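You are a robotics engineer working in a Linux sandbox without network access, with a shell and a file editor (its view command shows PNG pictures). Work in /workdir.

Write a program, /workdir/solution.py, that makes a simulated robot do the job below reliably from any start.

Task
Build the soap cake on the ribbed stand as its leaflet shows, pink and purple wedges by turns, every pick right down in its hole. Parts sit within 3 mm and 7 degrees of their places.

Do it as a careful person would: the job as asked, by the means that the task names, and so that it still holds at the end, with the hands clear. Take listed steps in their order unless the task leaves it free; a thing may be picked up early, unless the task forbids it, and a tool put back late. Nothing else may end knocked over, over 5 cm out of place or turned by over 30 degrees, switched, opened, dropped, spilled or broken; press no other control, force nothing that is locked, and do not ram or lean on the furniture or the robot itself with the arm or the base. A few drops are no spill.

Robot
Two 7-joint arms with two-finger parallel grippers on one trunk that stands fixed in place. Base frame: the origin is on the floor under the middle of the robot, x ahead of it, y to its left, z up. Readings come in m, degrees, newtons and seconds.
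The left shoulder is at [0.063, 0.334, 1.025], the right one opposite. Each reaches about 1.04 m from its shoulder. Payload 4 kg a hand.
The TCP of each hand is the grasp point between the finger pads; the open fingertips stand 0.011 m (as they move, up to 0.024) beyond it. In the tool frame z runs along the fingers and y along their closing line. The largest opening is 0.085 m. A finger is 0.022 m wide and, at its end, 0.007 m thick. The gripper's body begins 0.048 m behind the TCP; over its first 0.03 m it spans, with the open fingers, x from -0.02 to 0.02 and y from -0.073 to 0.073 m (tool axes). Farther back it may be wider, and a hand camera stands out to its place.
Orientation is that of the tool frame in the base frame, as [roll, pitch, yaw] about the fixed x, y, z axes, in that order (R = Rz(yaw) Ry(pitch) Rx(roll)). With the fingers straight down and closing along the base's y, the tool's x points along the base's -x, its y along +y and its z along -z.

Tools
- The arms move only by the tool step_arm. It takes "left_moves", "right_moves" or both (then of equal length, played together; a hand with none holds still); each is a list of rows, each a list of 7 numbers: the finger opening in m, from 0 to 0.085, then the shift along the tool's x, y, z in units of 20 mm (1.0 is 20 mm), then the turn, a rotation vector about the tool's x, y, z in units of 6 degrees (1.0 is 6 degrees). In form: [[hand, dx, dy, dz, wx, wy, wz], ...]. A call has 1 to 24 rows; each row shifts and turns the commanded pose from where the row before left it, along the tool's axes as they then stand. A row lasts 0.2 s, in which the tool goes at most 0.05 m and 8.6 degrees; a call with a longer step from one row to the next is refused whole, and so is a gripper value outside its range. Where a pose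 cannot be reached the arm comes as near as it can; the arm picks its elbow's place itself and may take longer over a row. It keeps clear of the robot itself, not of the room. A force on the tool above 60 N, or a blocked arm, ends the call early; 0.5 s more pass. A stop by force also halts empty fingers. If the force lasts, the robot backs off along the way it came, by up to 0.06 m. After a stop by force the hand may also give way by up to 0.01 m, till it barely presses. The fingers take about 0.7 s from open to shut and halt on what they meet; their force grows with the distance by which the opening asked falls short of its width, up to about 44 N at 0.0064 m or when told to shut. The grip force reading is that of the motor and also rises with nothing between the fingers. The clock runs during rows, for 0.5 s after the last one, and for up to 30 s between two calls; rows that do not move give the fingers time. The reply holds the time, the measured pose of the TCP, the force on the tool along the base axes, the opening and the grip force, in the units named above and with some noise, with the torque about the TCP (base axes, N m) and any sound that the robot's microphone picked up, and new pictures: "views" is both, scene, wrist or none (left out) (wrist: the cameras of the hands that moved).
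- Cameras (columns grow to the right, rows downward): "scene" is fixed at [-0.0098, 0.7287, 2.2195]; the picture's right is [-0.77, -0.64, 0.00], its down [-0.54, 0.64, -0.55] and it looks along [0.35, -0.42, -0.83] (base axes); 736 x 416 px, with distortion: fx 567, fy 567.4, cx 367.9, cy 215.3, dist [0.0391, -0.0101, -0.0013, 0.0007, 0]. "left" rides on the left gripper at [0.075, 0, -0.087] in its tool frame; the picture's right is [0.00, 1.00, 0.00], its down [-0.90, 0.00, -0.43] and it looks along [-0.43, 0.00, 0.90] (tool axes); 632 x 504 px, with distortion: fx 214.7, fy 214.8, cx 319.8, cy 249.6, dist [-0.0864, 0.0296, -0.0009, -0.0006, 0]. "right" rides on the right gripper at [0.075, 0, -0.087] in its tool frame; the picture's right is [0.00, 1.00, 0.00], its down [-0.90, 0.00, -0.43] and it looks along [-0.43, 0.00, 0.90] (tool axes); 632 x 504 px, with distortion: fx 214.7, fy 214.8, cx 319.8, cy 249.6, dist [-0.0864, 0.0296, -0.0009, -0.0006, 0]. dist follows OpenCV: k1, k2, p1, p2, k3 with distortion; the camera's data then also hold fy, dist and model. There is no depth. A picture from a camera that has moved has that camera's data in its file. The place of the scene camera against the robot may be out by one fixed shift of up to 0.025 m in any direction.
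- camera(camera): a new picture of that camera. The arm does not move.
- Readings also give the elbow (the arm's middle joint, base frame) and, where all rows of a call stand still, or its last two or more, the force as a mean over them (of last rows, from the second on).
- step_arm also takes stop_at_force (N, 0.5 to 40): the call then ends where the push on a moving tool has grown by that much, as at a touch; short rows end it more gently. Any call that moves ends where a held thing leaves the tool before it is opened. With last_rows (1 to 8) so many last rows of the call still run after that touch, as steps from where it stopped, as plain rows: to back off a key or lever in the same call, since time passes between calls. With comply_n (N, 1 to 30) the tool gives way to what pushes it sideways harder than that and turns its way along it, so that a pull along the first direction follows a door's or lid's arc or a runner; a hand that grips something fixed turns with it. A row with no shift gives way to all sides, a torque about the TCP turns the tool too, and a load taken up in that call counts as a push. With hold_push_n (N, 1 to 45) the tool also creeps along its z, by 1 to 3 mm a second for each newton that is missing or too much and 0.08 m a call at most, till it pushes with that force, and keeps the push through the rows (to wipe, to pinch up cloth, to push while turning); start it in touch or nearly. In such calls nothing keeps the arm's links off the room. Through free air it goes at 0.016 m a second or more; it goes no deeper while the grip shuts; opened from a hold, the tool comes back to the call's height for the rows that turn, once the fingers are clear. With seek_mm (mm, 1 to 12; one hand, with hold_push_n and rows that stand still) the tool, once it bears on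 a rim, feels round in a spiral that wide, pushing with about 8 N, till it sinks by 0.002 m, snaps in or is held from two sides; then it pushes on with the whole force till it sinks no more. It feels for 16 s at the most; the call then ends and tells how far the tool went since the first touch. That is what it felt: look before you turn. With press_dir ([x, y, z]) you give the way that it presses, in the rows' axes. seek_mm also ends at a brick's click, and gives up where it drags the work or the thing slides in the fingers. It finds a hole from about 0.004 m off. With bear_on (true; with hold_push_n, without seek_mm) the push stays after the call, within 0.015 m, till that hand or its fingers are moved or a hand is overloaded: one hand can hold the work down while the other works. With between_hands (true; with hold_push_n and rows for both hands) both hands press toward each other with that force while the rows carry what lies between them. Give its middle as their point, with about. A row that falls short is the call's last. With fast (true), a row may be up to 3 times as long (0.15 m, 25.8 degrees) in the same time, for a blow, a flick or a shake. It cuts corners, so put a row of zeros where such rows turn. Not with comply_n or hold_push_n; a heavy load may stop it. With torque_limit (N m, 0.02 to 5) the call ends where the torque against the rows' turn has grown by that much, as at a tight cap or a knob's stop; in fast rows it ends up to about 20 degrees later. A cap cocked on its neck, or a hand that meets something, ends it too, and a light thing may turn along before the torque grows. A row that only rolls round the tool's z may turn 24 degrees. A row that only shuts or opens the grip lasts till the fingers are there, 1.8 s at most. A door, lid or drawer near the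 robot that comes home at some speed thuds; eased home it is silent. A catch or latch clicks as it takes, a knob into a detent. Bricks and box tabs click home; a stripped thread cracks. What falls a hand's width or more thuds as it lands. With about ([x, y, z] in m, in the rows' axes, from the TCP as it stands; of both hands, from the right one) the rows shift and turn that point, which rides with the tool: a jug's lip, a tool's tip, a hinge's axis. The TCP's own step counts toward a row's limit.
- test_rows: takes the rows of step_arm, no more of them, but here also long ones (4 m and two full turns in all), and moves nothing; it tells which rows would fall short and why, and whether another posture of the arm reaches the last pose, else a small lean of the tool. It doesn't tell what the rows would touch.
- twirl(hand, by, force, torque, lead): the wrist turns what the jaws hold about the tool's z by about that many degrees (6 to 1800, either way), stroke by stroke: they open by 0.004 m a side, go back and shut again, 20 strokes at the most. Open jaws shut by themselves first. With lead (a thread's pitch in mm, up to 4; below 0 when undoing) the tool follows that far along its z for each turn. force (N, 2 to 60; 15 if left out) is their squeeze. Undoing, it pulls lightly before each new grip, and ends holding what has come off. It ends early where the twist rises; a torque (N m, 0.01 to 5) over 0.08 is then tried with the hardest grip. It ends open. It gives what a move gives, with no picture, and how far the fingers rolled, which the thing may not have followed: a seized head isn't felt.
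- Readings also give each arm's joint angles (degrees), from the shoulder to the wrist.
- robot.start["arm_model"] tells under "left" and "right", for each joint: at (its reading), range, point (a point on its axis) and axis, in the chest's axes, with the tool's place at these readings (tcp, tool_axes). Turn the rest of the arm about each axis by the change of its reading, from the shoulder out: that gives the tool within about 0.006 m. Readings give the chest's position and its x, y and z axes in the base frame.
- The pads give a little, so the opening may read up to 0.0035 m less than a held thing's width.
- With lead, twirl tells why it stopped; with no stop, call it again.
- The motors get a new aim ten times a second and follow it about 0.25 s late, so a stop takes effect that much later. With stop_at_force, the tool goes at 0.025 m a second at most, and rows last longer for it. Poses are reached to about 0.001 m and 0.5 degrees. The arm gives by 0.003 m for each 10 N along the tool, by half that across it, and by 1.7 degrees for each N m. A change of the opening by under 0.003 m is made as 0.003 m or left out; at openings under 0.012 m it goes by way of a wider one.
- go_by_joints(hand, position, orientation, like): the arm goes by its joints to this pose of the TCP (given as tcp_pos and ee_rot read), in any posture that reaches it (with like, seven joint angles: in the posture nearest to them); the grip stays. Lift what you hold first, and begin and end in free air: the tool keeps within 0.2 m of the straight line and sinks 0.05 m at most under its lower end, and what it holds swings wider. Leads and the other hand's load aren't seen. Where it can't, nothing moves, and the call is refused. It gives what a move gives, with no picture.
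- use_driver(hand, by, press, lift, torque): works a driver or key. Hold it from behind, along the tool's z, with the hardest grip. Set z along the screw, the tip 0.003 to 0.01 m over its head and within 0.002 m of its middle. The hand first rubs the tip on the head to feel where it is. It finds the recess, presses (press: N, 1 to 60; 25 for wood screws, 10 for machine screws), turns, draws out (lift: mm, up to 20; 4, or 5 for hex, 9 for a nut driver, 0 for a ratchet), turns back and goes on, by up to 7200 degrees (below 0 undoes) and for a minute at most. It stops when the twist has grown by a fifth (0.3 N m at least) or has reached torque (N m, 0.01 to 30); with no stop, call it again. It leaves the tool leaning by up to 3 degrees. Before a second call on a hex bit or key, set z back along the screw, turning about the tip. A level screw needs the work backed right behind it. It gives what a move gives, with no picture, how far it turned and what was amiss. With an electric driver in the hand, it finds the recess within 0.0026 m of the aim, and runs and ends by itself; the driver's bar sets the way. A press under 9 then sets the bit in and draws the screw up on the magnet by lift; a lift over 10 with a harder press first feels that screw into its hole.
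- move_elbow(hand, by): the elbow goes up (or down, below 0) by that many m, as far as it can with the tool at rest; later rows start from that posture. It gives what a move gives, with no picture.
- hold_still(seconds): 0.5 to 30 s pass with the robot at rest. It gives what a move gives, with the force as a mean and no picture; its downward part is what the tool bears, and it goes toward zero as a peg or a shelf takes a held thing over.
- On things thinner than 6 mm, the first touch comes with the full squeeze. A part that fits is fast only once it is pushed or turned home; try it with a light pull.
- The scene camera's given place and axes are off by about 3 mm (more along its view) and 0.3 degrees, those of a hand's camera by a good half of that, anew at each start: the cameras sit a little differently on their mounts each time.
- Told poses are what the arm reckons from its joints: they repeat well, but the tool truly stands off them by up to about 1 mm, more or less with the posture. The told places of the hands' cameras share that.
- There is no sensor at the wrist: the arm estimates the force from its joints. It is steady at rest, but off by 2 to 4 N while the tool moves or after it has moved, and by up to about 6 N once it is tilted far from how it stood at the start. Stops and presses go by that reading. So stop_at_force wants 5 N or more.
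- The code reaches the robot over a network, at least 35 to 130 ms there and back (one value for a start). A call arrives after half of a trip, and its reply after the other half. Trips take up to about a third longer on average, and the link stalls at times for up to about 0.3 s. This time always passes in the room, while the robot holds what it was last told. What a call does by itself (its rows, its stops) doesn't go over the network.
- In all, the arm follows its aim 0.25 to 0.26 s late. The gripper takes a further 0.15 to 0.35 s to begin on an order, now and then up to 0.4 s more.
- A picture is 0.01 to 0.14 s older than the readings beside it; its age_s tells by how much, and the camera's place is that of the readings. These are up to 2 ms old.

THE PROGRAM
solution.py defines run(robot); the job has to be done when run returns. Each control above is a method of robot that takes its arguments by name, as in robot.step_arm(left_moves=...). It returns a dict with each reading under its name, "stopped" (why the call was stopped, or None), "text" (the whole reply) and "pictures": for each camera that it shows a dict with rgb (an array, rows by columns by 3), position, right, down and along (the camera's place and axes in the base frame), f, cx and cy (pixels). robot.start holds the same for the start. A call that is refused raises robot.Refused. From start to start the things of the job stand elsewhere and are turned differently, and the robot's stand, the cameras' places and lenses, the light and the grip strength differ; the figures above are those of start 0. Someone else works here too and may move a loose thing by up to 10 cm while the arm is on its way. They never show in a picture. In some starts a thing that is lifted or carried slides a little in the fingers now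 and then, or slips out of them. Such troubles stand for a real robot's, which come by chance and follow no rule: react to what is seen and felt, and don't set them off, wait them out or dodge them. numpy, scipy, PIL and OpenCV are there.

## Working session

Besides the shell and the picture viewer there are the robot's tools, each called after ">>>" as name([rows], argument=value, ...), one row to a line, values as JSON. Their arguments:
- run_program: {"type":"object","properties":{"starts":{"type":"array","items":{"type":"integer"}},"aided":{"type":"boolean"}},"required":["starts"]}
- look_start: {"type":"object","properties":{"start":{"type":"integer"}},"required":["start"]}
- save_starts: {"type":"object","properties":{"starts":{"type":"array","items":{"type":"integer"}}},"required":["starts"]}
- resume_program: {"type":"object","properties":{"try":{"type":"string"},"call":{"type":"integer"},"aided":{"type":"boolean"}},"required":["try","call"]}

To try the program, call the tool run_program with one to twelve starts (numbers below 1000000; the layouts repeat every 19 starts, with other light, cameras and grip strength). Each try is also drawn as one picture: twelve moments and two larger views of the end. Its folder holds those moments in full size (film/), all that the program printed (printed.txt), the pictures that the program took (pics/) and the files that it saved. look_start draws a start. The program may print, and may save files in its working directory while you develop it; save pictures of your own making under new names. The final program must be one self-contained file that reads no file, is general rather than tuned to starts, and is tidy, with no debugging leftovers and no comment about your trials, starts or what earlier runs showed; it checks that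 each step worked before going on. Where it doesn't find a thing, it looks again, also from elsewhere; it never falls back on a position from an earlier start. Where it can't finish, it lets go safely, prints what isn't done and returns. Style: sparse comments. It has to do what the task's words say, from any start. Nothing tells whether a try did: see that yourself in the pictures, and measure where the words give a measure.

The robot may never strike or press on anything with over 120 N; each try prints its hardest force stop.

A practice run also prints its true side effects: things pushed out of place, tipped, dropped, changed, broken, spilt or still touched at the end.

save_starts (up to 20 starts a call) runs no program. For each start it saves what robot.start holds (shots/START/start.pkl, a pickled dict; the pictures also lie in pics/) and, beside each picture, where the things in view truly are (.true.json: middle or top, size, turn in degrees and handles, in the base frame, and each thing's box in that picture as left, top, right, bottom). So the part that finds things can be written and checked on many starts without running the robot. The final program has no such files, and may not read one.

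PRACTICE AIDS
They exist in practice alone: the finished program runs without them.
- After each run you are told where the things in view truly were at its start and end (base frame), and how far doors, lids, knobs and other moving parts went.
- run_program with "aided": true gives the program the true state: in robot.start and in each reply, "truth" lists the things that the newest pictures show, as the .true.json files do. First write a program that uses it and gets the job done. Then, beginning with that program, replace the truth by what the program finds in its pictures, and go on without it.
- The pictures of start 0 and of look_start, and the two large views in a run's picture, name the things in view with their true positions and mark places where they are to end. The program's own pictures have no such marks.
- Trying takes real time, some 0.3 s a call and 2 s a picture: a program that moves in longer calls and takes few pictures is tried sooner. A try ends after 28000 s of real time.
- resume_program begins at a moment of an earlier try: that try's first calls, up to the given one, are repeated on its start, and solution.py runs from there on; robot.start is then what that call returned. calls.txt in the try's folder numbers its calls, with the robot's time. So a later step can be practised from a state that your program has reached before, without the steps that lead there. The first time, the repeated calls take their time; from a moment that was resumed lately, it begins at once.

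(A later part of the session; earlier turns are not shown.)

```bash
cd /workdir && ls && wc -l src/*.py && cat src/h_job.py
```

```text
base.py
c1.py
c2.py
c3.py
data.py
dev.py
ed.py
ends.py
ex1.py
ex2.py
lg.sh
mk.sh
mont.py
moved.py
pics
runs
shots
slides.py
solution.py
src
src_v2
start0
t1.py
t10.py
t11.py
t12.py
t13.py
t2.py
t3.py
t4.py
t5.py
t6.py
t7.py
t8.py
t9.py
v
vis.py
  133 src/a_geom.py
  109 src/b_shapes.py
  246 src/c_vision.py
  182 src/d_find.py
  198 src/e_plan.py
  243 src/f_arm.py
  388 src/h_job.py
   73 src/z_debug.py
 1572 total


# ---------------------------------------------------------------- the job

SURVEY = [(0.53, 0.48, 0.93, 15), (0.53, 0.28, 0.93, 15), (0.53, 0.09, 0.93, 15),
          (0.72, 0.09, 0.90, 22), (0.72, 0.28, 0.90, 22), (0.72, 0.48, 0.90, 22)]


class Seat:
    """A place in the cake, on the stand or on the thing in another seat."""

    def __init__(self, kind, base=None, offset=None):
        self.kind, self.base, self.thing = kind, base, None
        self.offset = shift(base.kind.height * Z) if base and offset is None else offset

    @property
    def pose(self):
        return self.base.thing.pose @ self.offset

    def takes(self, pose):
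        """Whether a thing at this pose sits right down here."""
        step = inverse(self.pose) @ pose
        if self.kind.stem:
            return np.linalg.norm(step[:2, 3]) < 3 * MM and step[2, 3] < 3 * MM and angle(step[:3, 2], Z) < 6
        square = self.kind.spins or abs(bearing(step[:3, 0])) < 5
        return square and np.linalg.norm(step[:2, 3]) < 2.5 * MM and step[2, 3] < 1.5 * MM and angle(step[:3, 2], Z) < 2.8


def leaflet(stand):
    """The steps of the leaflet, each a list of seats."""
    cells = [turn(Z, 45 * cell) @ shift(CELL_RADIUS * X) for cell in range(8)]
    pink = [Seat(PINK, stand, cell) for cell in cells[::2]]
    purple = [Seat(PURPLE, stand, cell) for cell in cells[1::2]]
    core = Seat(CORE, stand, np.eye(4))
    green = Seat(GREEN, core)
    return [pink, purple, [Seat(CREAM, seat) for seat in pink], [Seat(RED, seat) for seat in purple],
            [core], [green], [Seat(YELLOW, green)]]


def circle(pose, radius):
    return apply(pose, origin(turn(Z, np.arange(0, 360, 30)) @ shift([radius, 0, 6 * MM])))


def squeezed(kind, pose):
    """A thing's pose in the tool frame once the pads have centred and squared it."""
    middle = apply(pose, kind.body.centre)
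    across = pose[:3, 2] * (1, 0, 1)
    pose = turned(pose, swing(pose[:3, 2], across), middle)
    if not kind.spins:
        pose = turned(pose, swing(pose[:3, 0], Y * pose[1, 0]), middle)
    return shift(-middle * Y) @ pose


def sights(thing):
    """Points that tell a thing's pose: round its body, and along its stem where that is bare."""
    kind = thing.kind
    points = kind.body.centre + 1.05 * (kind.body.points - kind.body.centre)[::max(1, len(kind.body.points) // 14)]
    return apply(thing.pose, np.r_[points, STEM.points[::2]] if kind.stem and thing.pose[2, 2] < 0.95 else points)


def at_height(found, thing):
    """The found pose, put back to the height at which the thing is known to rest."""
    return raised(found.pose, (thing.middle - found.middle)[2])


def moved_little(thing, found, distance, degrees):
    axes = [2] if thing.kind.spins else [0, 2]
    return (np.linalg.norm(found.middle - thing.middle) < distance
            and angle(thing.pose[:3, axes].T, found.pose[:3, axes].T).max() < degrees)


class Job:
    def __init__(self, robot):
        self.arms = [Arm(robot, 'left'), Arm(robot, 'right')]
        self.reaches = [arm.reach for arm in self.arms]
        self.stand = Seat(STAND)
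        self.steps = leaflet(self.stand)
        self.seats = [seat for step in self.steps for seat in step]
        self.loose, self.others = [], []
        self.tries, self.chance = 0, np.random.default_rng(0)

    @property
    def built(self):
        return [seat.thing for seat in [self.stand] + self.seats if seat.thing]

    @property
    def things(self):
        return self.built + self.loose + self.others

    def besides(self, thing):
        return [other for other in self.things if other is not thing]

    def astray(self, thing):
        """Whether a loose thing lies on the stand or leans on it."""
        return np.linalg.norm((thing.middle - self.stand.thing.middle)[:2]) < 0.1

    def partner(self, arm):
        return self.arms[arm is self.arms[0]]

    # -------- looking

    def sweep(self, arm):
        """Pictures of one half of the bench, from other places after a failure. The first also tell the camera's mount and tint."""
        self.partner(arm).park(self.things)
        arm.jaws, shots = OPEN, []
        dx, dy = min(self.tries, 3) * self.chance.uniform((-0.02, -0.025), (0, 0.025))
        for x, y, z, tilt in SURVEY:
            arm.travel(facing((x + dx, (y + dy) * arm.side, z), tilt), self.things)
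            shots.append((arm.look(), arm.picture))
        if arm.tint is None:
            arm.tint = np.median([view.tint for view, _ in shots], 0)
            arm.mount = find_mount([view for view, _ in shots])
        return [View(picture, view.tool, arm.mount, view.opening, arm.tint) for view, picture in shots]

    def survey(self):
        survey = Survey([view for arm in self.arms for view in self.sweep(arm)])
        self.find_stand(survey)
        self.loose, self.others = [], survey.boards()
        self.review(survey.views)
        for kind, count in COUNTS.items():
            missing = count - sum(thing.kind is kind for thing in self.built)
            self.loose += survey.find(kind, missing, self.things) if missing else []
        self.others += survey.clutter(self.things)

    def find_stand(self, survey):
        stand = survey.stand(bodies_of(self.built[1:]))
        if stand.score < 0.15:
            raise Mishap('the stand is not in sight')
        if len(self.built) < 2:
            self.stand.thing = stand
        elif np.linalg.norm(stand.middle - self.stand.thing.middle) > 3 * MM:
            views, back = steepest(survey.views, stand.middle, 4), inverse(self.stand.thing.pose)
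            poses = stand.pose @ turn(Z, np.arange(0, 360, 3))
            fits = [sum(filling(views, thing.kind, pose @ back @ thing.pose, []) for thing in self.built[1:]) for pose in poses]
            self.move_cake(poses[np.argmax(ndimage.gaussian_filter1d(fits, 1.5, mode='wrap'))])

    def move_cake(self, pose):
        motion = pose @ inverse(self.stand.thing.pose)
        for thing in self.built:
            thing.pose = motion @ thing.pose

    def review(self, views):
        """Empties the seats whose things are no longer seen in them, from the top down."""
        for seat in self.seats[::-1]:
            if seat.thing and not any(upper.thing for upper in self.seats if upper.base is seat):
                found = self.refit(steepest(views, seat.thing.middle, 5), seat.thing, (2, 2, 2, 2, 2, 2))
                if found.score < 0.2 or not moved_little(seat.thing, found, 4.5 * MM, 4):
                    seat.thing = None

    def refit(self, views, thing, leeway):
        return match(views, thing.kind, thing.pose, leeway, around(self.besides(thing), thing.middle))

    def refit_base(self, views, seat):
        """Measures anew what bears the seat. Returns whether it was made out."""
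        base = seat.base.thing
        if base.kind is STAND:
            pose, found = fit(views, STAND.marks, base.pose, (3, 3, 0.5, 0.01, 0.01, 1), bodies_of(self.built[1:]))
            found = Thing(STAND, pose, found[:2].max())
        else:
            found = self.refit(views, base, (3, 3, 0.5, 0.01, 0.01, 2))
        if found.score > 0.3 and base.kind is STAND:
            self.move_cake(at_height(found, base))
        elif found.score > 0.3:
            base.pose = at_height(found, base)
        return found.score > 0.3

    # -------- taking

    def take(self, arm, thing, goal):
        """Returns False if a close look shows the thing lying otherwise than was planned for, or seated already."""
        kind, grasp = thing.kind, inverse(thing.pose) @ goal
        self.partner(arm).park(self.things)
        arm.jaws = wide_for(kind)
        sway = 3 if self.astray(thing) or abs(thing.pose[2, 2]) < 0.999 else 0.3
        views = arm.study(goal, sights(thing), self.things)
        found = self.measure(views, thing, (3, 3, 1, sway, sway, 8))
        if kind.stem or found.score < 0.5:
            other = identify(views, kind, found.middle, self.besides(thing))
            if other and other.score > found.score + 0.05 and not moved_little(found, other, 3 * MM, 15):
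                found = other
        if found.score < 0.35:
            raise Mishap(f'the {kind.name} is not where it was')
        as_planned = moved_little(thing, found, 5 * MM, 10)
        thing.pose = found.pose
        if self.adopt(views, thing) or not as_planned:
            return False

        goal = thing.pose @ grasp
        arm.travel(shift(arm.way_out(goal) * (kind.height + 5 * MM)) @ goal, self.things)
        views.append(arm.look())
        self.confirm(views[-1], thing)
        arm.feel(goal, 5 * MM)
        if not arm.is_at(goal):
            arm.slide(shift(arm.way_out(goal) * 0.03) @ arm.tool, 0.01)
            raise Mishap(f'the fingers met something on their way to the {kind.name}')
        views.append(arm.look())
        self.confirm(views[-1], thing)
        thing.pose = self.measure(views, thing, (2, 2, 1, sway, sway, 4)).pose
        arm.settle(thing.pose @ grasp)
        arm.close_on(kind, squeezed(kind, inverse(arm.tool) @ thing.pose))
        self.loose.remove(thing)
        arm.look()
        outward = (thing.middle - self.stand.thing.middle) * (1, 1, 0)
        under_rim = STAND_RADIUS + kind.body.radius - np.linalg.norm(outward)
        if under_rim > 0 and thing.middle[2] < BENCH + STAND_HEIGHT and kind.stem:
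            arm.slide(shift(unit(outward) * (under_rim + 3 * MM) + MM * Z) @ arm.tool, 3 * MM)
        arm.slide(arm.reach.eased(raised(arm.tool, 0.02)), 5 * MM)
        return True

    def measure(self, views, thing, leeway):
        found = self.refit(views, thing, leeway)
        return found if self.astray(thing) else Thing(thing.kind, at_height(found, thing), found.score)

    def confirm(self, view, thing):
        points, blockers = sights(thing), around(self.besides(thing), thing.middle)
        if np.mean(view.shows(points) & ~hidden(view.eye, points, blockers, -2 * MM)) < 0.5:
            return
        found = self.refit([view], thing, (4, 4, 0.5, 0.3, 0.3, 4))
        if found.score < 0.2 or not moved_little(thing, found, 3 * MM, 6):
            raise Mishap(f'the {thing.kind.name} has moved')

    def hand_over(self, giver, given, taken):
        taker, kind = self.partner(giver), giver.load.kind
        giver.travel(given, self.things)
        taker.jaws = wide_for(kind)
        taker.travel(taken @ STAND_OFF, self.things + giver.shape)
        taker.feel(taken, 5 * MM)
        taker.settle(taken)
        taker.close_on(kind, squeezed(kind, inverse(taker.tool) @ giver.tool @ giver.load.pose))
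        giver.load = None
        giver.grip(wide_for(kind))
        giver.slide(given @ STAND_OFF, 0.01)
        taker.look()
        giver.park(self.things + taker.shape)
        return taker

    # -------- putting

    def put(self, arm, seat):
        kind = seat.kind
        holds = turn(Z, np.arange(0, 360, 10) if kind.spins else [0]) @ inverse(arm.load.pose)
        costs, goals = putting([arm.reach], kind, seat.pose, holds[None], self.things)
        if costs.min() > NEVER / 2:
            raise Mishap(f'the {arm.name} hand cannot bring the {kind.name} to its place')
        lying = inverse(seat.pose) @ goals[0, 0] @ arm.load.pose

        def goal():
            return seat.pose @ lying @ inverse(arm.load.pose)

        views = arm.study(goal(), circle(seat.pose, 0.01 if kind.stem else 0.026), self.things)
        if not self.refit_base(views, seat):
            raise Mishap(f'the {seat.base.kind.name} is not where it was')
        heights = kind.depth + np.arange(0.005, 0.1, 0.005)
        clear = gaps(raised(seat.pose, heights[:, None]), kind.points, self.built, ROOM).min(0) > 8 * MM
        hover = heights[clear.argmax()]
        arm.travel(raised(goal(), hover + SAG), self.things)
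        arm.feel(arm.reach.eased(raised(goal(), hover)), 5 * MM)
        self.refit_base(views + [arm.look()], seat)
        if pose_costs([arm.reach], goal()[None, None], kind, self.things).min() > costs.min() + 8:
            self.set_down(arm, seat)  # it has slid too far in the fingers
            return
        arm.settle(arm.reach.eased(raised(goal(), hover)))
        arm.insert(goal())
        thing = self.release(arm)
        views = arm.study(raised(arm.tool, -0.04), sights(thing), self.things)
        found = self.refit(views, thing, (2, 2, 2, 3, 3, 3))
        if found.score < 0.25:
            raise Mishap(f'the {kind.name} did not stay in its place')
        thing.pose = found.pose
        self.adopt(views, thing)

    def release(self, arm):
        thing = Thing(arm.load.kind, arm.tool @ arm.load.pose)
        self.loose.append(thing)
        arm.let_go(thing.kind)
        return thing

    def adopt(self, views, thing):
        """Makes the thing part of the cake if it is seen sitting right down in a free seat."""
        for seat in self.seats:
            if seat.kind is thing.kind and seat.base.thing and not seat.thing and apart(seat.pose, thing.pose)[0] < 0.01:
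                self.refit_base(views, seat)
                if seat.takes(thing.pose):
                    step = inverse(seat.pose) @ thing.pose
                    measured = seat.pose @ shift(origin(step) * (1, 1, 0)) @ turn(Z, bearing(step[:3, 0]))
                    seat.thing = Thing(thing.kind, seat.pose if thing.kind.stem else measured)
                    self.loose.remove(thing)
                    return True
        return False

    def set_down(self, arm, seat=None):
        """Puts the load on a free patch of the bench; given a seat, so that it can be brought there from that patch."""
        kind = arm.load.kind
        places = free_places(kind, self.things)
        goals = places @ inverse(arm.load.pose)
        costs = pose_costs([arm.reach], goals, kind, self.things, 1.0)[0] + 3 * (places[..., 2, 2] < 0)
        if seat:
            holds, poor = grasps(kind)
            puts = putting(self.reaches, kind, seat.pose, holds, self.things)[0] + poor
            tools = places[:, :, None] @ holds[:, 0]
            takes = [reach.strain(tools) + NEVER * (tools[..., 2, 2] > -0.4) for reach in self.reaches]
            costs += np.minimum(np.min(takes + puts[:, None, None], (0, 3)), NEVER / 2)
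        goal = goals[np.unravel_index(costs.argmin(), costs.shape)]
        arm.travel(raised(goal, 0.03), self.things)
        arm.feel(raised(goal, -12 * MM), 2 * MM)
        self.release(arm)

    # -------- the whole

    def fill(self, seats):
        """Brings one thing nearer to one of the seats, chosen so that the other seats can be filled too."""
        kind = seats[0].kind
        things = [thing for thing in self.loose if thing.kind is kind]
        things = [thing for thing in things if self.astray(thing)] or things
        if not things:
            raise Mishap(f'no {kind.name} is in sight')
        takes = [taking(self.reaches, thing, self.things) for thing in things]
        puts = [putting(self.reaches, kind, seat.pose, grasps(kind)[0], self.things)[0] for seat in seats]
        costs = np.array([[take[0] + put for put in puts] for take in takes])
        costs += max(self.tries - 1, 0) * self.chance.random(costs.shape)
        least = costs.min((2, 3))
        row, column = min(zip(*linear_sum_assignment(np.minimum(least, 20) ** 2)), key=lambda pair: least[pair])
        thing, seat, (take_costs, tools) = things[row], seats[column], takes[row]
        direct, by_bench = least[row, column], take_costs.min() + puts[column].min() + 8
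        by_hand = passing(self.reaches, thing, seat.pose, self.things) if direct > 8 else (NEVER,)
        if min(direct, by_bench, by_hand[0] + 5) > NEVER / 2:
            raise Mishap(f'no hand can bring the {kind.name} to its place')
        if by_hand[0] + 5 < min(direct, by_bench):
            _, hand, tool, meeting_poses = by_hand
            if self.take(self.arms[hand], thing, tool):
                self.put(self.hand_over(self.arms[hand], *meeting_poses), seat)
            return
        chosen = costs[row, column] if direct < by_bench else take_costs
        hand, way = np.unravel_index(chosen.argmin(), chosen.shape)
        if self.take(self.arms[hand], thing, tools[hand, way]):
            (self.put if direct < by_bench else self.set_down)(self.arms[hand], seat)

    def free_hands(self):
        """Draws the hands out of wherever they are, and sets down what they hold."""
        for arm in sorted(self.arms, key=lambda arm: bool(arm.load)):
            if arm.tint is None:
                arm.go_by_joints(arm.rest)
            elif apart(arm.tool, self.partner(arm).tool)[0] < 0.12:
                arm.load = None
                arm.grip(max(arm.opening + 9 * MM, 0.06))
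                arm.slide(arm.tool @ STAND_OFF, 0.01)
            elif not arm.is_at(arm.rest):
                arm.slide(arm.reach.eased(shift(arm.way_out(arm.tool) * 0.03) @ arm.tool), 0.01)
            if arm.load:
                self.set_down(arm)
            arm.park(self.things + self.partner(arm).shape)

    def build(self):
        """Fills the seats in the leaflet's order, till a fresh look at the bench shows them all filled."""
        known, most = False, 0
        while self.tries < 12:
            try:
                fresh = not known
                if fresh:
                    self.free_hands()
                    self.survey()
                todo = [seats for seats in ([seat for seat in step if not seat.thing] for step in self.steps) if seats]
                if fresh and not todo:
                    return
                known = bool(todo)
                if todo:
                    self.fill(todo[0])
            except Mishap as mishap:
                print(mishap)
                known = False
            self.tries = 0 if len(self.built) > most else self.tries + 1
            most = max(most, len(self.built))

    def finish(self):
        for _ in range(3):
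            try:
                self.free_hands()
                break
            except Mishap as mishap:
                print(mishap)
        missing = [seat.kind.name for seat in self.seats if not seat.thing]
        print('Not done: ' + ', '.join(missing) if missing else 'The cake is built.')


def run(robot):
    job = Job(robot)
    job.build()
    job.finish()
```

```bash
cd /workdir && cat src/a_geom.py src/b_shapes.py src/c_vision.py
```

```text
"""Builds the soap cake: wedges, peonies, core, green soap and big peony, in the leaflet's order."""
import copy
from functools import cached_property, lru_cache

import cv2
import numpy as np
from scipy import ndimage
from scipy.optimize import linear_sum_assignment
from scipy.spatial import ConvexHull
from scipy.spatial.transform import Rotation

MM = 0.001
X, Y, Z = np.eye(3)


# ---------------------------------------------------------------- geometry

def unit(v):
    return v / np.maximum(np.linalg.norm(v, axis=-1, keepdims=True), 1e-12)


def wrap(degrees):
    return (degrees + 180) % 360 - 180


def ramp(value, low, high):
    return np.clip((value - low) / (high - low), 0, 1)


def shift(offset):
    offset = np.asarray(offset, float)
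    pose = np.tile(np.eye(4), offset.shape[:-1] + (1, 1))
    pose[..., :3, 3] = offset
    return pose


def turn(axis, degrees=1.0):
    vector = np.radians(np.asarray(degrees, float))[..., None] * axis
    pose = shift(np.zeros(vector.shape))
    matrix = Rotation.from_rotvec(vector.reshape(-1, 3)).as_matrix()
    pose[..., :3, :3] = matrix.reshape(vector.shape + (3,))
    return pose


def turned(pose, rotation, centre):
    return shift(centre) @ rotation @ shift(-centre) @ pose


def inverse(pose):
    return np.linalg.inv(pose)


def apply(pose, points):
    return points @ np.swapaxes(pose[..., :3, :3], -1, -2) + (pose[..., None, :3, 3] if pose.ndim > 2 else pose[:3, 3])


def origin(pose):
    return pose[..., :3, 3]


def rotation_vector(pose):
    return np.degrees(Rotation.from_matrix(pose[..., :3, :3]).as_rotvec())


def bearing(v):
    return np.degrees(np.arctan2(v[..., 1], v[..., 0]))


def angle(u, v):
    return np.degrees(np.arccos(np.clip(np.sum(unit(u) * unit(v), -1), -1, 1)))


def swing(u, v):
    """The shortest turn that takes direction u to direction v."""
    return turn(unit(np.cross(u, v)), angle(u, v))


def lattice(*axes):
    return np.stack(np.meshgrid(*axes, indexing='ij'), -1).astype(float)


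class Solid:
    """A convex body."""

    def __init__(self, points):
        points = np.asarray(points, float).reshape(-1, 3)
        hull = ConvexHull(points)
        self.points = points[hull.vertices]
        self.planes = np.unique(hull.equations.round(6), axis=0)
        self.centre = (points.min(0) + points.max(0)) / 2
        self.radius = np.linalg.norm(points - self.centre, axis=1).max()

    def distance(self, points, limit):
        """Signed distance of points from the body, up to the limit."""
        result = np.full(points.shape[:-1], limit)
        near = np.sum((points - self.centre) ** 2, -1) < (self.radius + limit) ** 2
        result[near] = np.minimum((points[near] @ self.planes[:, :3].T + self.planes[:, 3]).max(-1), limit)
        return result

    def entry(self, eye, rays, margin):
        """At what share of its length each ray enters the body; infinite where it passes by."""
        start = self.planes[:, :3] @ eye + self.planes[:, 3] - margin
        rate = rays @ self.planes[:, :3].T
        cross = -start / np.where(abs(rate) < 1e-12, 1e-12, rate)
        enter = np.where(rate < 0, cross, 0).max(-1, initial=0)
        return np.where(enter < np.where(rate >= 0, cross, np.inf).min(-1), enter, np.inf)

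    def hides(self, eye, points, margin):
        """Which of the points lie behind or inside the body, seen from the eye."""
        rays = points - eye
        share = np.clip(rays @ (self.centre - eye) / np.sum(rays ** 2, -1), 0, 1)
        near = np.linalg.norm(eye + rays * share[:, None] - self.centre, axis=1) < self.radius + margin
        if near.any():
            near[near] = self.entry(eye, rays[near], margin) < 1
        return near


def box(x, y, z):
    return Solid(lattice(x, y, z) * MM)


def lathe(profile, sides=24):
    around = np.radians(np.arange(sides) * 360 / sides)
    grow = 1 + (np.pi / sides) ** 2 / 3
    return Solid([np.c_[grow * r * np.cos(around), grow * r * np.sin(around), np.full(sides, z)] * MM for r, z in profile])


def hidden(eye, points, bodies, margin=1.5 * MM):
    result = np.zeros(len(points), bool)
    for solid, pose in bodies:
        back = inverse(pose)
        result |= solid.hides(apply(back, eye), apply(back, points), margin)
    return result


# ---------------------------------------------------------------- the things of the job and the hand

BENCH = 0.74
STAND_HEIGHT, STAND_RADIUS = 30 * MM, 88 * MM
CELL_RADIUS = 57 * MM
RIB_HEIGHT = 4 * MM
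STEM_LENGTH = 12 * MM
STEM = lathe([(1.25, -12), (2.75, -8), (2.75, 0)], 10)


class Kind:
    """A sort of thing. Its frame lies in the middle of its underside, with z up."""

    def __init__(self, name, colour, body, width=0.0, stem=False, hole=False, spins=True):
        self.name, self.colour, self.body, self.width = name, colour, body, width * MM
        self.stem, self.hole, self.spins = stem, hole, spins
        self.height, self.depth = body.points[:, 2].max(), STEM_LENGTH if stem else RIB_HEIGHT
        self.solids = [body] + [STEM] * stem
        self.points = np.concatenate([solid.points for solid in self.solids])
        self.marks = [(body, colour)]
        if stem:
            self.marks.append((STEM, 'tan'))
        if hole:
            self.marks.append((lathe([(3.2, self.height / MM), (3.2, self.height / MM + 0.05)], 12), 'dark'))


class Thing:
    def __init__(self, kind, pose, score=1.0):
        self.kind, self.pose, self.score = kind, pose, score

    @property
    def bodies(self):
        return [(solid, self.pose) for solid in self.kind.solids]

    @property
    def middle(self):
        return apply(self.pose, self.kind.body.centre)


def bodies_of(things):
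    return [body for thing in things for body in thing.bodies]


def wedge_body():
    arc = np.radians(np.linspace(-21, 21, 7))
    corners = np.r_[np.c_[80 * np.cos(arc) - 57, 80 * np.sin(arc)], [[-27, 10.5], [-27, -10.5]]]
    return Solid([np.c_[corners, np.full(len(corners), z)] * MM for z in (0, 45)])


def stand_kind():
    kind = Kind('stand', 'blue', lathe([(88, -30), (88, 4)], 32))
    rib = box((28.5, 81.5), (-1, 1), (0, 4))
    kind.marks = [(lathe([(88, 0), (88, 4)], 64), 'blue'), (lathe([(28.5, 0), (28.5, 4)]), 'blue')]
    kind.marks += [(Solid(apply(turn(Z, 22.5 + 45 * cell), rib.points)), 'blue') for cell in range(8)]
    return kind


PEONY = [(15.3, 0), (15.7, 4), (15.5, 9), (14, 13), (11.5, 16), (7, 18)]
PINK = Kind('pink wedge', 'pink', wedge_body(), 50, hole=True, spins=False)
PURPLE = Kind('purple wedge', 'purple', wedge_body(), 50, hole=True, spins=False)
CREAM = Kind('cream peony', 'cream', lathe(PEONY, 16), 32.4, stem=True)
RED = Kind('red peony', 'red', lathe(PEONY, 16), 32.4, stem=True)
CORE = Kind('tall round soap', 'ivory', lathe([(25, 0), (25, 75)]), 50, hole=True)
GREEN = Kind('fluted green soap', 'green', lathe([(21.1, 0), (21.1, 18)]), 44, stem=True, hole=True)
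YELLOW = Kind('big yellow peony', 'yellow', lathe([(21.3, 0), (21.5, 6), (19.5, 13.5), (15.5, 19.5), (9, 22)], 16), 44, stem=True)
BOARD = Kind('board', 'wood', box((-60, 60), (-95, 95), (0, 18)))
STAND = stand_kind()
COUNTS = {CORE: 1, PINK: 4, PURPLE: 4, GREEN: 1, YELLOW: 1, RED: 4, CREAM: 4}

OPEN = 85 * MM
MOUNT = shift([75 * MM, 0, -87 * MM]) @ turn(Y, -25.6) @ turn(Z, 90)


def tip_reach(opening):
    """How far the fingertips stand beyond the TCP."""
    return np.sqrt(0.0571 ** 2 - (opening / 2 - 0.0049) ** 2) - 0.032


@lru_cache(maxsize=None)
def hand_boxes(opening):
    """The two pads, then the rest of the fingers, then the hand's body, in the tool frame."""
    gap, tip = opening / MM / 2, tip_reach(opening) / MM
    finger = [((-11, 11), (gap, gap + 7.5), (tip - 37.5, tip)),
              ((-11, 11), (gap, gap + 13.5), (tip - 37.5, tip - 7)),
              ((-15, 15), (gap + 2, gap + 26), (tip - 48, tip - 33)),
              ((-20, 20), (gap - 4, gap + 38), (tip - 64, tip - 44)),
              ((-20, 20), (0, 73), (-100, tip - 64))]
    boxes = [(x, (side * y[0], side * y[1]), z) for x, y, z in finger for side in (-1, 1)]
    return boxes + [((-38, 38), (-40, 40), (-150, -90)), ((-58, -33), (-20, 20), (-122, -85)),
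                    ((58, 100), (-22, 22), (-118, -84)), ((-45, 75), (-45, 45), (-200, -150))]


@lru_cache(maxsize=None)
def hand_solids(opening):
    return [box(*limits) for limits in hand_boxes(opening)]


@lru_cache(maxsize=None)
def hand_points(opening):
    points = []
    for index, limits in enumerate(hand_boxes(opening)):
        spacing = 5 if index < 4 else 14
        grid = lattice(*[np.linspace(a, b, int(abs(b - a) / spacing) + 2) for a, b in limits])
        shell = np.ones(grid.shape[:3], bool)
        shell[1:-1, 1:-1, :-1] = False
        points.append(grid[shell] * MM)
    return np.concatenate(points)


# ---------------------------------------------------------------- pictures

# Against the bench's tint: hue and its leeway (degrees), least and most saturation, how far glare counts.
COLOURS = {'pink': (17, 10, 0.12, 0.65, 0.7), 'purple': (-42, 22, 0.10, 0.6, 0.4), 'cream': (62, 12, 0.09, 0.34, 0.8),
           'red': (28, 8, 0.42, 3.0, 0.0), 'ivory': (52, 12, 0.09, 0.36, 0.8), 'green': (133, 25, 0.09, 0.5, 0.6),
           'yellow': (78, 7, 0.42, 4.0, 0.0), 'blue': (237, 20, 0.10, 0.6, 0.0), 'wood': (66, 11, 0.36, 0.8, 0.0),
           'tan': (60, 14, 0.33, 1.0, 0.0), 'card': (66, 12, 0.2, 0.8, 0.0)}


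class View:
    """A picture with the place of its camera and of the fingers that stand in it."""

    def __init__(self, picture, tool, mount, opening, tint=None):
        self.tool, self.pose, self.opening = tool, tool @ mount, round(opening, 3)
        self.focus = np.array([picture['f'], picture.get('fy', picture['f'])])
        self.centre = np.array([picture['cx'], picture['cy']])
        self.dist = np.asarray(picture.get('dist', np.zeros(5)), float)
        self.rgb = cv2.GaussianBlur(np.asarray(picture['rgb'], np.float32), (0, 0), 0.6) + 4
        self.tint, self.level = self.bench_colour(tint)
        self.shares = {}

    @property
    def eye(self):
        return origin(self.pose)

    def moved(self, motion):
        other = copy.copy(self)
        other.tool, other.pose = motion @ self.tool, motion @ self.pose
        return other

    def project(self, points):
        local = (points - self.eye) @ self.pose[:3, :3]
        flat = local[..., :2] / np.maximum(local[..., 2:], 1e-4)
        x, y = np.clip(flat[..., 0], -3, 3), np.clip(flat[..., 1], -3, 3)
        k1, k2, p1, p2, k3 = self.dist
        r2 = x * x + y * y
        gain = np.maximum(1 + r2 * (k1 + r2 * (k2 + r2 * k3)), 0.6)
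        bent = [x * gain + 2 * p1 * x * y + p2 * (r2 + 2 * x * x), y * gain + p1 * (r2 + 2 * y * y) + 2 * p2 * x * y]
        return np.stack(bent, -1) * self.focus + self.centre

    @cached_property
    def free(self):
        """The pixels that the camera's own fingers leave clear."""
        mask = np.ones(self.rgb.shape[:2], np.float32)
        for solid in hand_solids(self.opening)[:10]:
            ends = solid.points[:, None] + np.linspace(0, 1, 4)[:, None, None, None] * (solid.points - solid.points[:, None])
            pixels = self.project(apply(self.tool, ends.reshape(-1, 3)))
            cv2.fillConvexPoly(mask, cv2.convexHull(pixels.round().astype(np.int32)), 0)
        mask[:3] = mask[-3:] = mask[:, :3] = mask[:, -3:] = 0
        return cv2.erode(mask, np.ones((5, 5)))

    @cached_property
    def detail(self):
        """The fine pattern of light and dark, whatever the lighting."""
        light = np.log(self.rgb.mean(-1) + 4)
        return np.tanh(6 * (cv2.GaussianBlur(light, (0, 0), 0.8) - cv2.GaussianBlur(light, (0, 0), 2.5)))

    def without(self, bodies, margin):
        """The view with these bodies blanked out."""
        mask = np.ones_like(self.free)
        for solid, pose in bodies:
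            corners = apply(pose, solid.points)
            if (corners - self.eye).dot(self.pose[:3, 2]).min() > 0.02:
                cv2.fillConvexPoly(mask, cv2.convexHull(self.project(corners).round().astype(np.int32)), 0)
        other = copy.copy(self)
        other.free = self.free * cv2.erode(mask, np.ones((margin, margin)))
        return other

    def sample(self, image, pixels):
        grid = np.atleast_3d(pixels.reshape(len(pixels), -1, 2)).astype(np.float32)
        return cv2.remap(image, grid, None, cv2.INTER_LINEAR).reshape(pixels.shape[:-1] + image.shape[2:])

    def shows(self, points):
        return self.sample(self.free, self.project(points)) > 0.99

    def bench_colour(self, tint):
        points = lattice(np.arange(0.53, 0.9, 0.01), np.arange(-0.5, 0.5, 0.01), [BENCH]).reshape(-1, 3)
        colour = np.log(self.sample(self.rgb, self.project(points))[self.shows(points)].reshape(-1, 3))
        level = colour.mean(1)
        chroma = colour - level[:, None]
        guess = np.zeros(3) if tint is None else tint
        for leeway in (0.15, 0.08, 0.05, 0.04):
            alike = np.linalg.norm(chroma - guess, axis=1) < leeway
            if alike.sum() < 30:
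                return guess, np.log(np.median(self.rgb))
            if tint is None:
                guess = np.median(chroma[alike], 0)
        return guess, np.median(level[alike])

    def tones(self, rgb):
        """Redness, yellowness and brightness, each against the bench."""
        r, g, b = np.moveaxis(np.log(np.maximum(rgb, 1)) - (self.tint + self.level).astype(np.float32), -1, 0)
        return r - g, (r + g) / 2 - b, (r + g + b) / 3

    def likeness(self, rgb, colour):
        red, yellow, light = self.tones(rgb)
        saturation = np.hypot(red, yellow)
        glare = np.maximum(ramp(light, 0.15, 0.28), ramp(rgb.min(-1), 239, 252))
        if colour == 'bench':
            return ramp(saturation / (1 + 2 * ramp(light, -0.2, -1.0)), 0.06, 0.04) * (1 - glare)
        hue, leeway, low, high, glare_share = COLOURS[colour]
        if colour == 'yellow':  # overexposed wood turns pale yellow
            low = low + 0.35 * ramp(rgb[..., 0], 235, 254)
        cos, sin = np.cos(np.radians(hue)), np.sin(np.radians(hue))
        along, across = red * cos + yellow * sin, yellow * cos - red * sin
        match = ramp(abs(across) / (0.02 + np.radians(leeway) * abs(along)), 1.5, 0.8)
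        match = match * ramp(along, 0.6 * low, low) * ramp(along, 1.25 * high, high) * ramp(light, -1.5, -1.1)
        return np.maximum(match, glare_share * glare * ramp(saturation, 0.2, 0.14))

    def share(self, colour):
        if colour not in self.shares:
            self.shares[colour] = self.likeness(self.rgb, colour).astype(np.float32)
        return self.shares[colour]

    def outline(self, solid, pose, spacing=3.0):
        """Points on the body's outline, with their pixels and outward normals."""
        corners = apply(pose, solid.points)
        local = (corners - self.eye) @ self.pose[:3, :3]
        if local[:, 2].min() < 0.015:
            return np.zeros((0, 3)), np.zeros((0, 2)), np.zeros((0, 2))
        flat = (local[:, :2] / local[:, 2:] * self.focus).astype(np.float32)
        order = cv2.convexHull(flat, returnPoints=False).ravel()
        order = np.append(order, order[0])
        length = np.r_[0, np.cumsum(np.linalg.norm(np.diff(flat[order], axis=0), axis=1))]
        count = int(np.clip(length[-1] / spacing, 16, 120))
        place = np.interp((np.arange(count) + 0.5) / count * length[-1], length, np.arange(len(order)))
        side = np.diff(corners[order], axis=0)[place.astype(int)]
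        points = corners[order][place.astype(int)] + side * (place % 1)[:, None]
        pixels, ahead = self.project(np.stack([points, points + 0.01 * side]))
        return points, pixels, unit(ahead - pixels)[:, ::-1] * (1, -1)

    def edges(self, pixels, normals, colour, reach):
        """Along each normal: the offset of the likeliest edge of that colour, and its quality."""
        steps = np.arange(-reach - 3, reach + 3.1, 0.5)
        line = pixels[:, None] + steps[:, None] * normals[:, None]
        rgb = self.sample(self.rgb, line)
        change = (rgb[:, 8:-4] - rgb[:, 4:-8]) / ((rgb[:, 8:-4] + rgb[:, 4:-8]).mean(-1, keepdims=True) / 2 + 8)
        if colour == 'dark':
            slope = (rgb[:, 8:-4] - rgb[:, 4:-8]).mean(-1)
            quality = ramp(change.mean(-1), 0.05, 0.3)
        else:
            step = (rgb[:, 8:-4] - rgb[:, 4:-8]) / np.exp(self.tint + self.level)
            grey = step.mean(-1)
            slope = np.sqrt(np.sum((step - grey[..., None]) ** 2, -1) + (0.3 * grey) ** 2)
            share = self.sample(self.share(colour), line)
            inner = np.maximum(share[:, :-12], share[:, 3:-9])
            outer = np.minimum(share[:, 12:], share[:, 9:-3])
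            quality = ramp(inner - outer, 0.05, 0.6) * ramp(slope, 0.005, 0.04)
        before, here, after = slope[:, :-2], slope[:, 1:-1], slope[:, 2:]
        quality = quality[:, 1:-1] * ((here >= before) & (here > after))
        offsets = steps[7:-7] + 0.25 * np.clip((after - before) / np.maximum(2 * here - before - after, 1e-6), -1, 1)
        merit = quality * np.sqrt(np.maximum(here, 0)) * np.exp(-0.5 * (offsets / reach) ** 2)
        best = np.arange(len(pixels)), merit.argmax(1)
        return offsets[best], quality[best]


def fit(views, marks, pose, leeway, blockers=(), reaches=(6, 4, 3, 2, 2), axes=np.eye(3)):
    """Lays the marks' outlines on the pictures. Leeway: three shifts (mm) and three turns (degrees) along the axes.

    Returns the pose and, for each mark, the share of its visible outline that was found."""
    start, hub = pose, marks[0][0].centre
    scale = np.r_[np.full(3, MM), np.full(3, np.radians(1))] * leeway
    for reach in reaches:
        centre = apply(pose, hub)
        away = np.r_[(centre - apply(start, hub)) @ axes, np.radians(rotation_vector(pose @ inverse(start))) @ axes]
        matrix, vector = np.eye(6), -away / scale
        found, seen = np.zeros(len(marks)), np.zeros(len(marks))
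        for view in views:
            for index, (solid, colour) in enumerate(marks):
                points, pixels, normals = view.outline(solid, pose)
                if not len(points):
                    continue
                clear = (view.sample(view.free, pixels) > 0.99) & ~hidden(view.eye, points, blockers)
                if colour != marks[0][1]:
                    clear &= ~hidden(view.eye, points, [(marks[0][0], pose)], -0.3 * MM)
                if not clear.any():
                    continue
                points, pixels, normals = points[clear], pixels[clear], normals[clear]
                offset, quality = view.edges(pixels, normals, colour, reach)
                slope = np.sum((view.project(points + 1e-4 * np.eye(3)[:, None]) - pixels) * normals, -1).T / 1e-4
                rows = np.c_[slope @ axes, np.cross(points - centre, slope) @ axes] * scale
                weight = 0.3 * quality / (1 + (offset / (0.4 * reach)) ** 2)
                matrix += rows.T @ (rows * weight[:, None])
                vector += rows.T @ (offset * weight)
                tolerance = max(1, 0.6 * MM * view.focus[0] / np.linalg.norm(centre - view.eye))
                found[index] += np.sum(quality * np.exp(-0.5 * (offset / tolerance) ** 2))
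                seen[index] += len(points)
        step = np.linalg.solve(matrix, vector) * scale
        pose = shift(axes @ step[:3]) @ turned(pose, turn(axes @ np.degrees(step[3:])), centre)
    return pose, found / np.maximum(seen, 8)


def find_mount(views):
    """Where the camera truly sits, from the outline of the open fingers."""
    views = [view.moved(inverse(view.tool)) for view in views]
    for view in views:
        view.free = np.ones(view.rgb.shape[:2], np.float32)
    corner = [(7.5 + 3 * np.cos(a), 8 + 3 * np.sin(a)) for a in np.linspace(0, np.pi / 2, 5)] + [(10.5, -26.5)]
    pads = [(Solid([np.array([front * x, side * y, z]) * MM for x, z in corner for front in (-1, 1) for y in (42.5, 50)]), 'dark')
            for side in (-1, 1)]
    backs = [box((-20, 20), (48, 80), (-60, 2)), box((-20, 20), (-80, -48), (-60, 2)), box((-20, 15), (-80, 80), (-30, -24))]
    mount = views[0].pose
    pose, found = fit(views, pads, np.eye(4), (3, 3, 3, 0.2, 0.2, 0.5), [(back, np.eye(4)) for back in backs],
                      (10, 8, 6, 4, 3, 2, 2), mount[:3, :3])
    return inverse(pose) @ mount if found.min() > 0.25 else mount


class Skin:
    """The pattern on a thing in the hand, by which it is found again after a slide."""

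    def __init__(self, view, kind, pose):
        eye, body = apply(inverse(pose), view.eye), kind.body
        span = np.linspace(-body.radius, body.radius, 56)
        rays = body.centre - eye + apply(swing(Z, body.centre - eye), lattice(span, span, [0]).reshape(-1, 3))
        rays = rays[np.isfinite(body.entry(eye, rays, -2.5 * MM))]
        points = eye + rays * body.entry(eye, rays, 0)[:, None]
        self.hub, self.points = body.centre, points[view.shows(apply(pose, points))]
        self.pattern = view.sample(view.detail, view.project(apply(pose, self.points)))

    def likeness(self, view, holds):
        pixels = view.project(apply(view.tool @ holds, self.points))
        free = view.sample(view.free, pixels)
        seen = view.sample(view.detail, pixels) * free
        return seen @ self.pattern / np.sqrt(np.sum(seen ** 2, 1) * (free @ self.pattern ** 2 + np.sum(self.pattern ** 2)) / 2 + 1e-9)

    def track(self, view, hold):
        """The hold that the picture shows, and how sure that is. A thing can only slide and turn between the pads."""
        centre = apply(hold, self.hub)
        sight = unit(centre - apply(inverse(view.tool), view.eye))

        def holds(slides):
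            return shift(centre + slides[:, :3] * MM) @ turn(Y, slides[:, 3]) @ shift(-centre) @ hold

        def best(slides):
            doubt = 0.01 * slides[:, 1] ** 2 + 0.0005 * slides[:, 3] ** 2 + 0.02 * np.log1p((slides[:, :3] @ sight / 2.5) ** 2)
            merits = self.likeness(view, holds(slides)) - doubt
            return merits.max(), slides[merits.argmax()]

        stayed, slide = best(np.zeros((1, 4)))
        if stayed < 0.7:
            _, slide = best(lattice(np.arange(-26, 27), [0], np.arange(-12, 31), [0]).reshape(-1, 4))
        for step in (1, 1, 0.5, 0.5, 0.25, 0.125):
            merit, slide = best(slide + step * lattice([-1, 0, 1], [-0.5, 0, 0.5], [-1, 0, 1], [-2, 0, 2]).reshape(-1, 4))
        return holds(slide[None])[0] if merit - stayed > max(0.07, 0.3 * (1 - stayed)) else hold, merit
```

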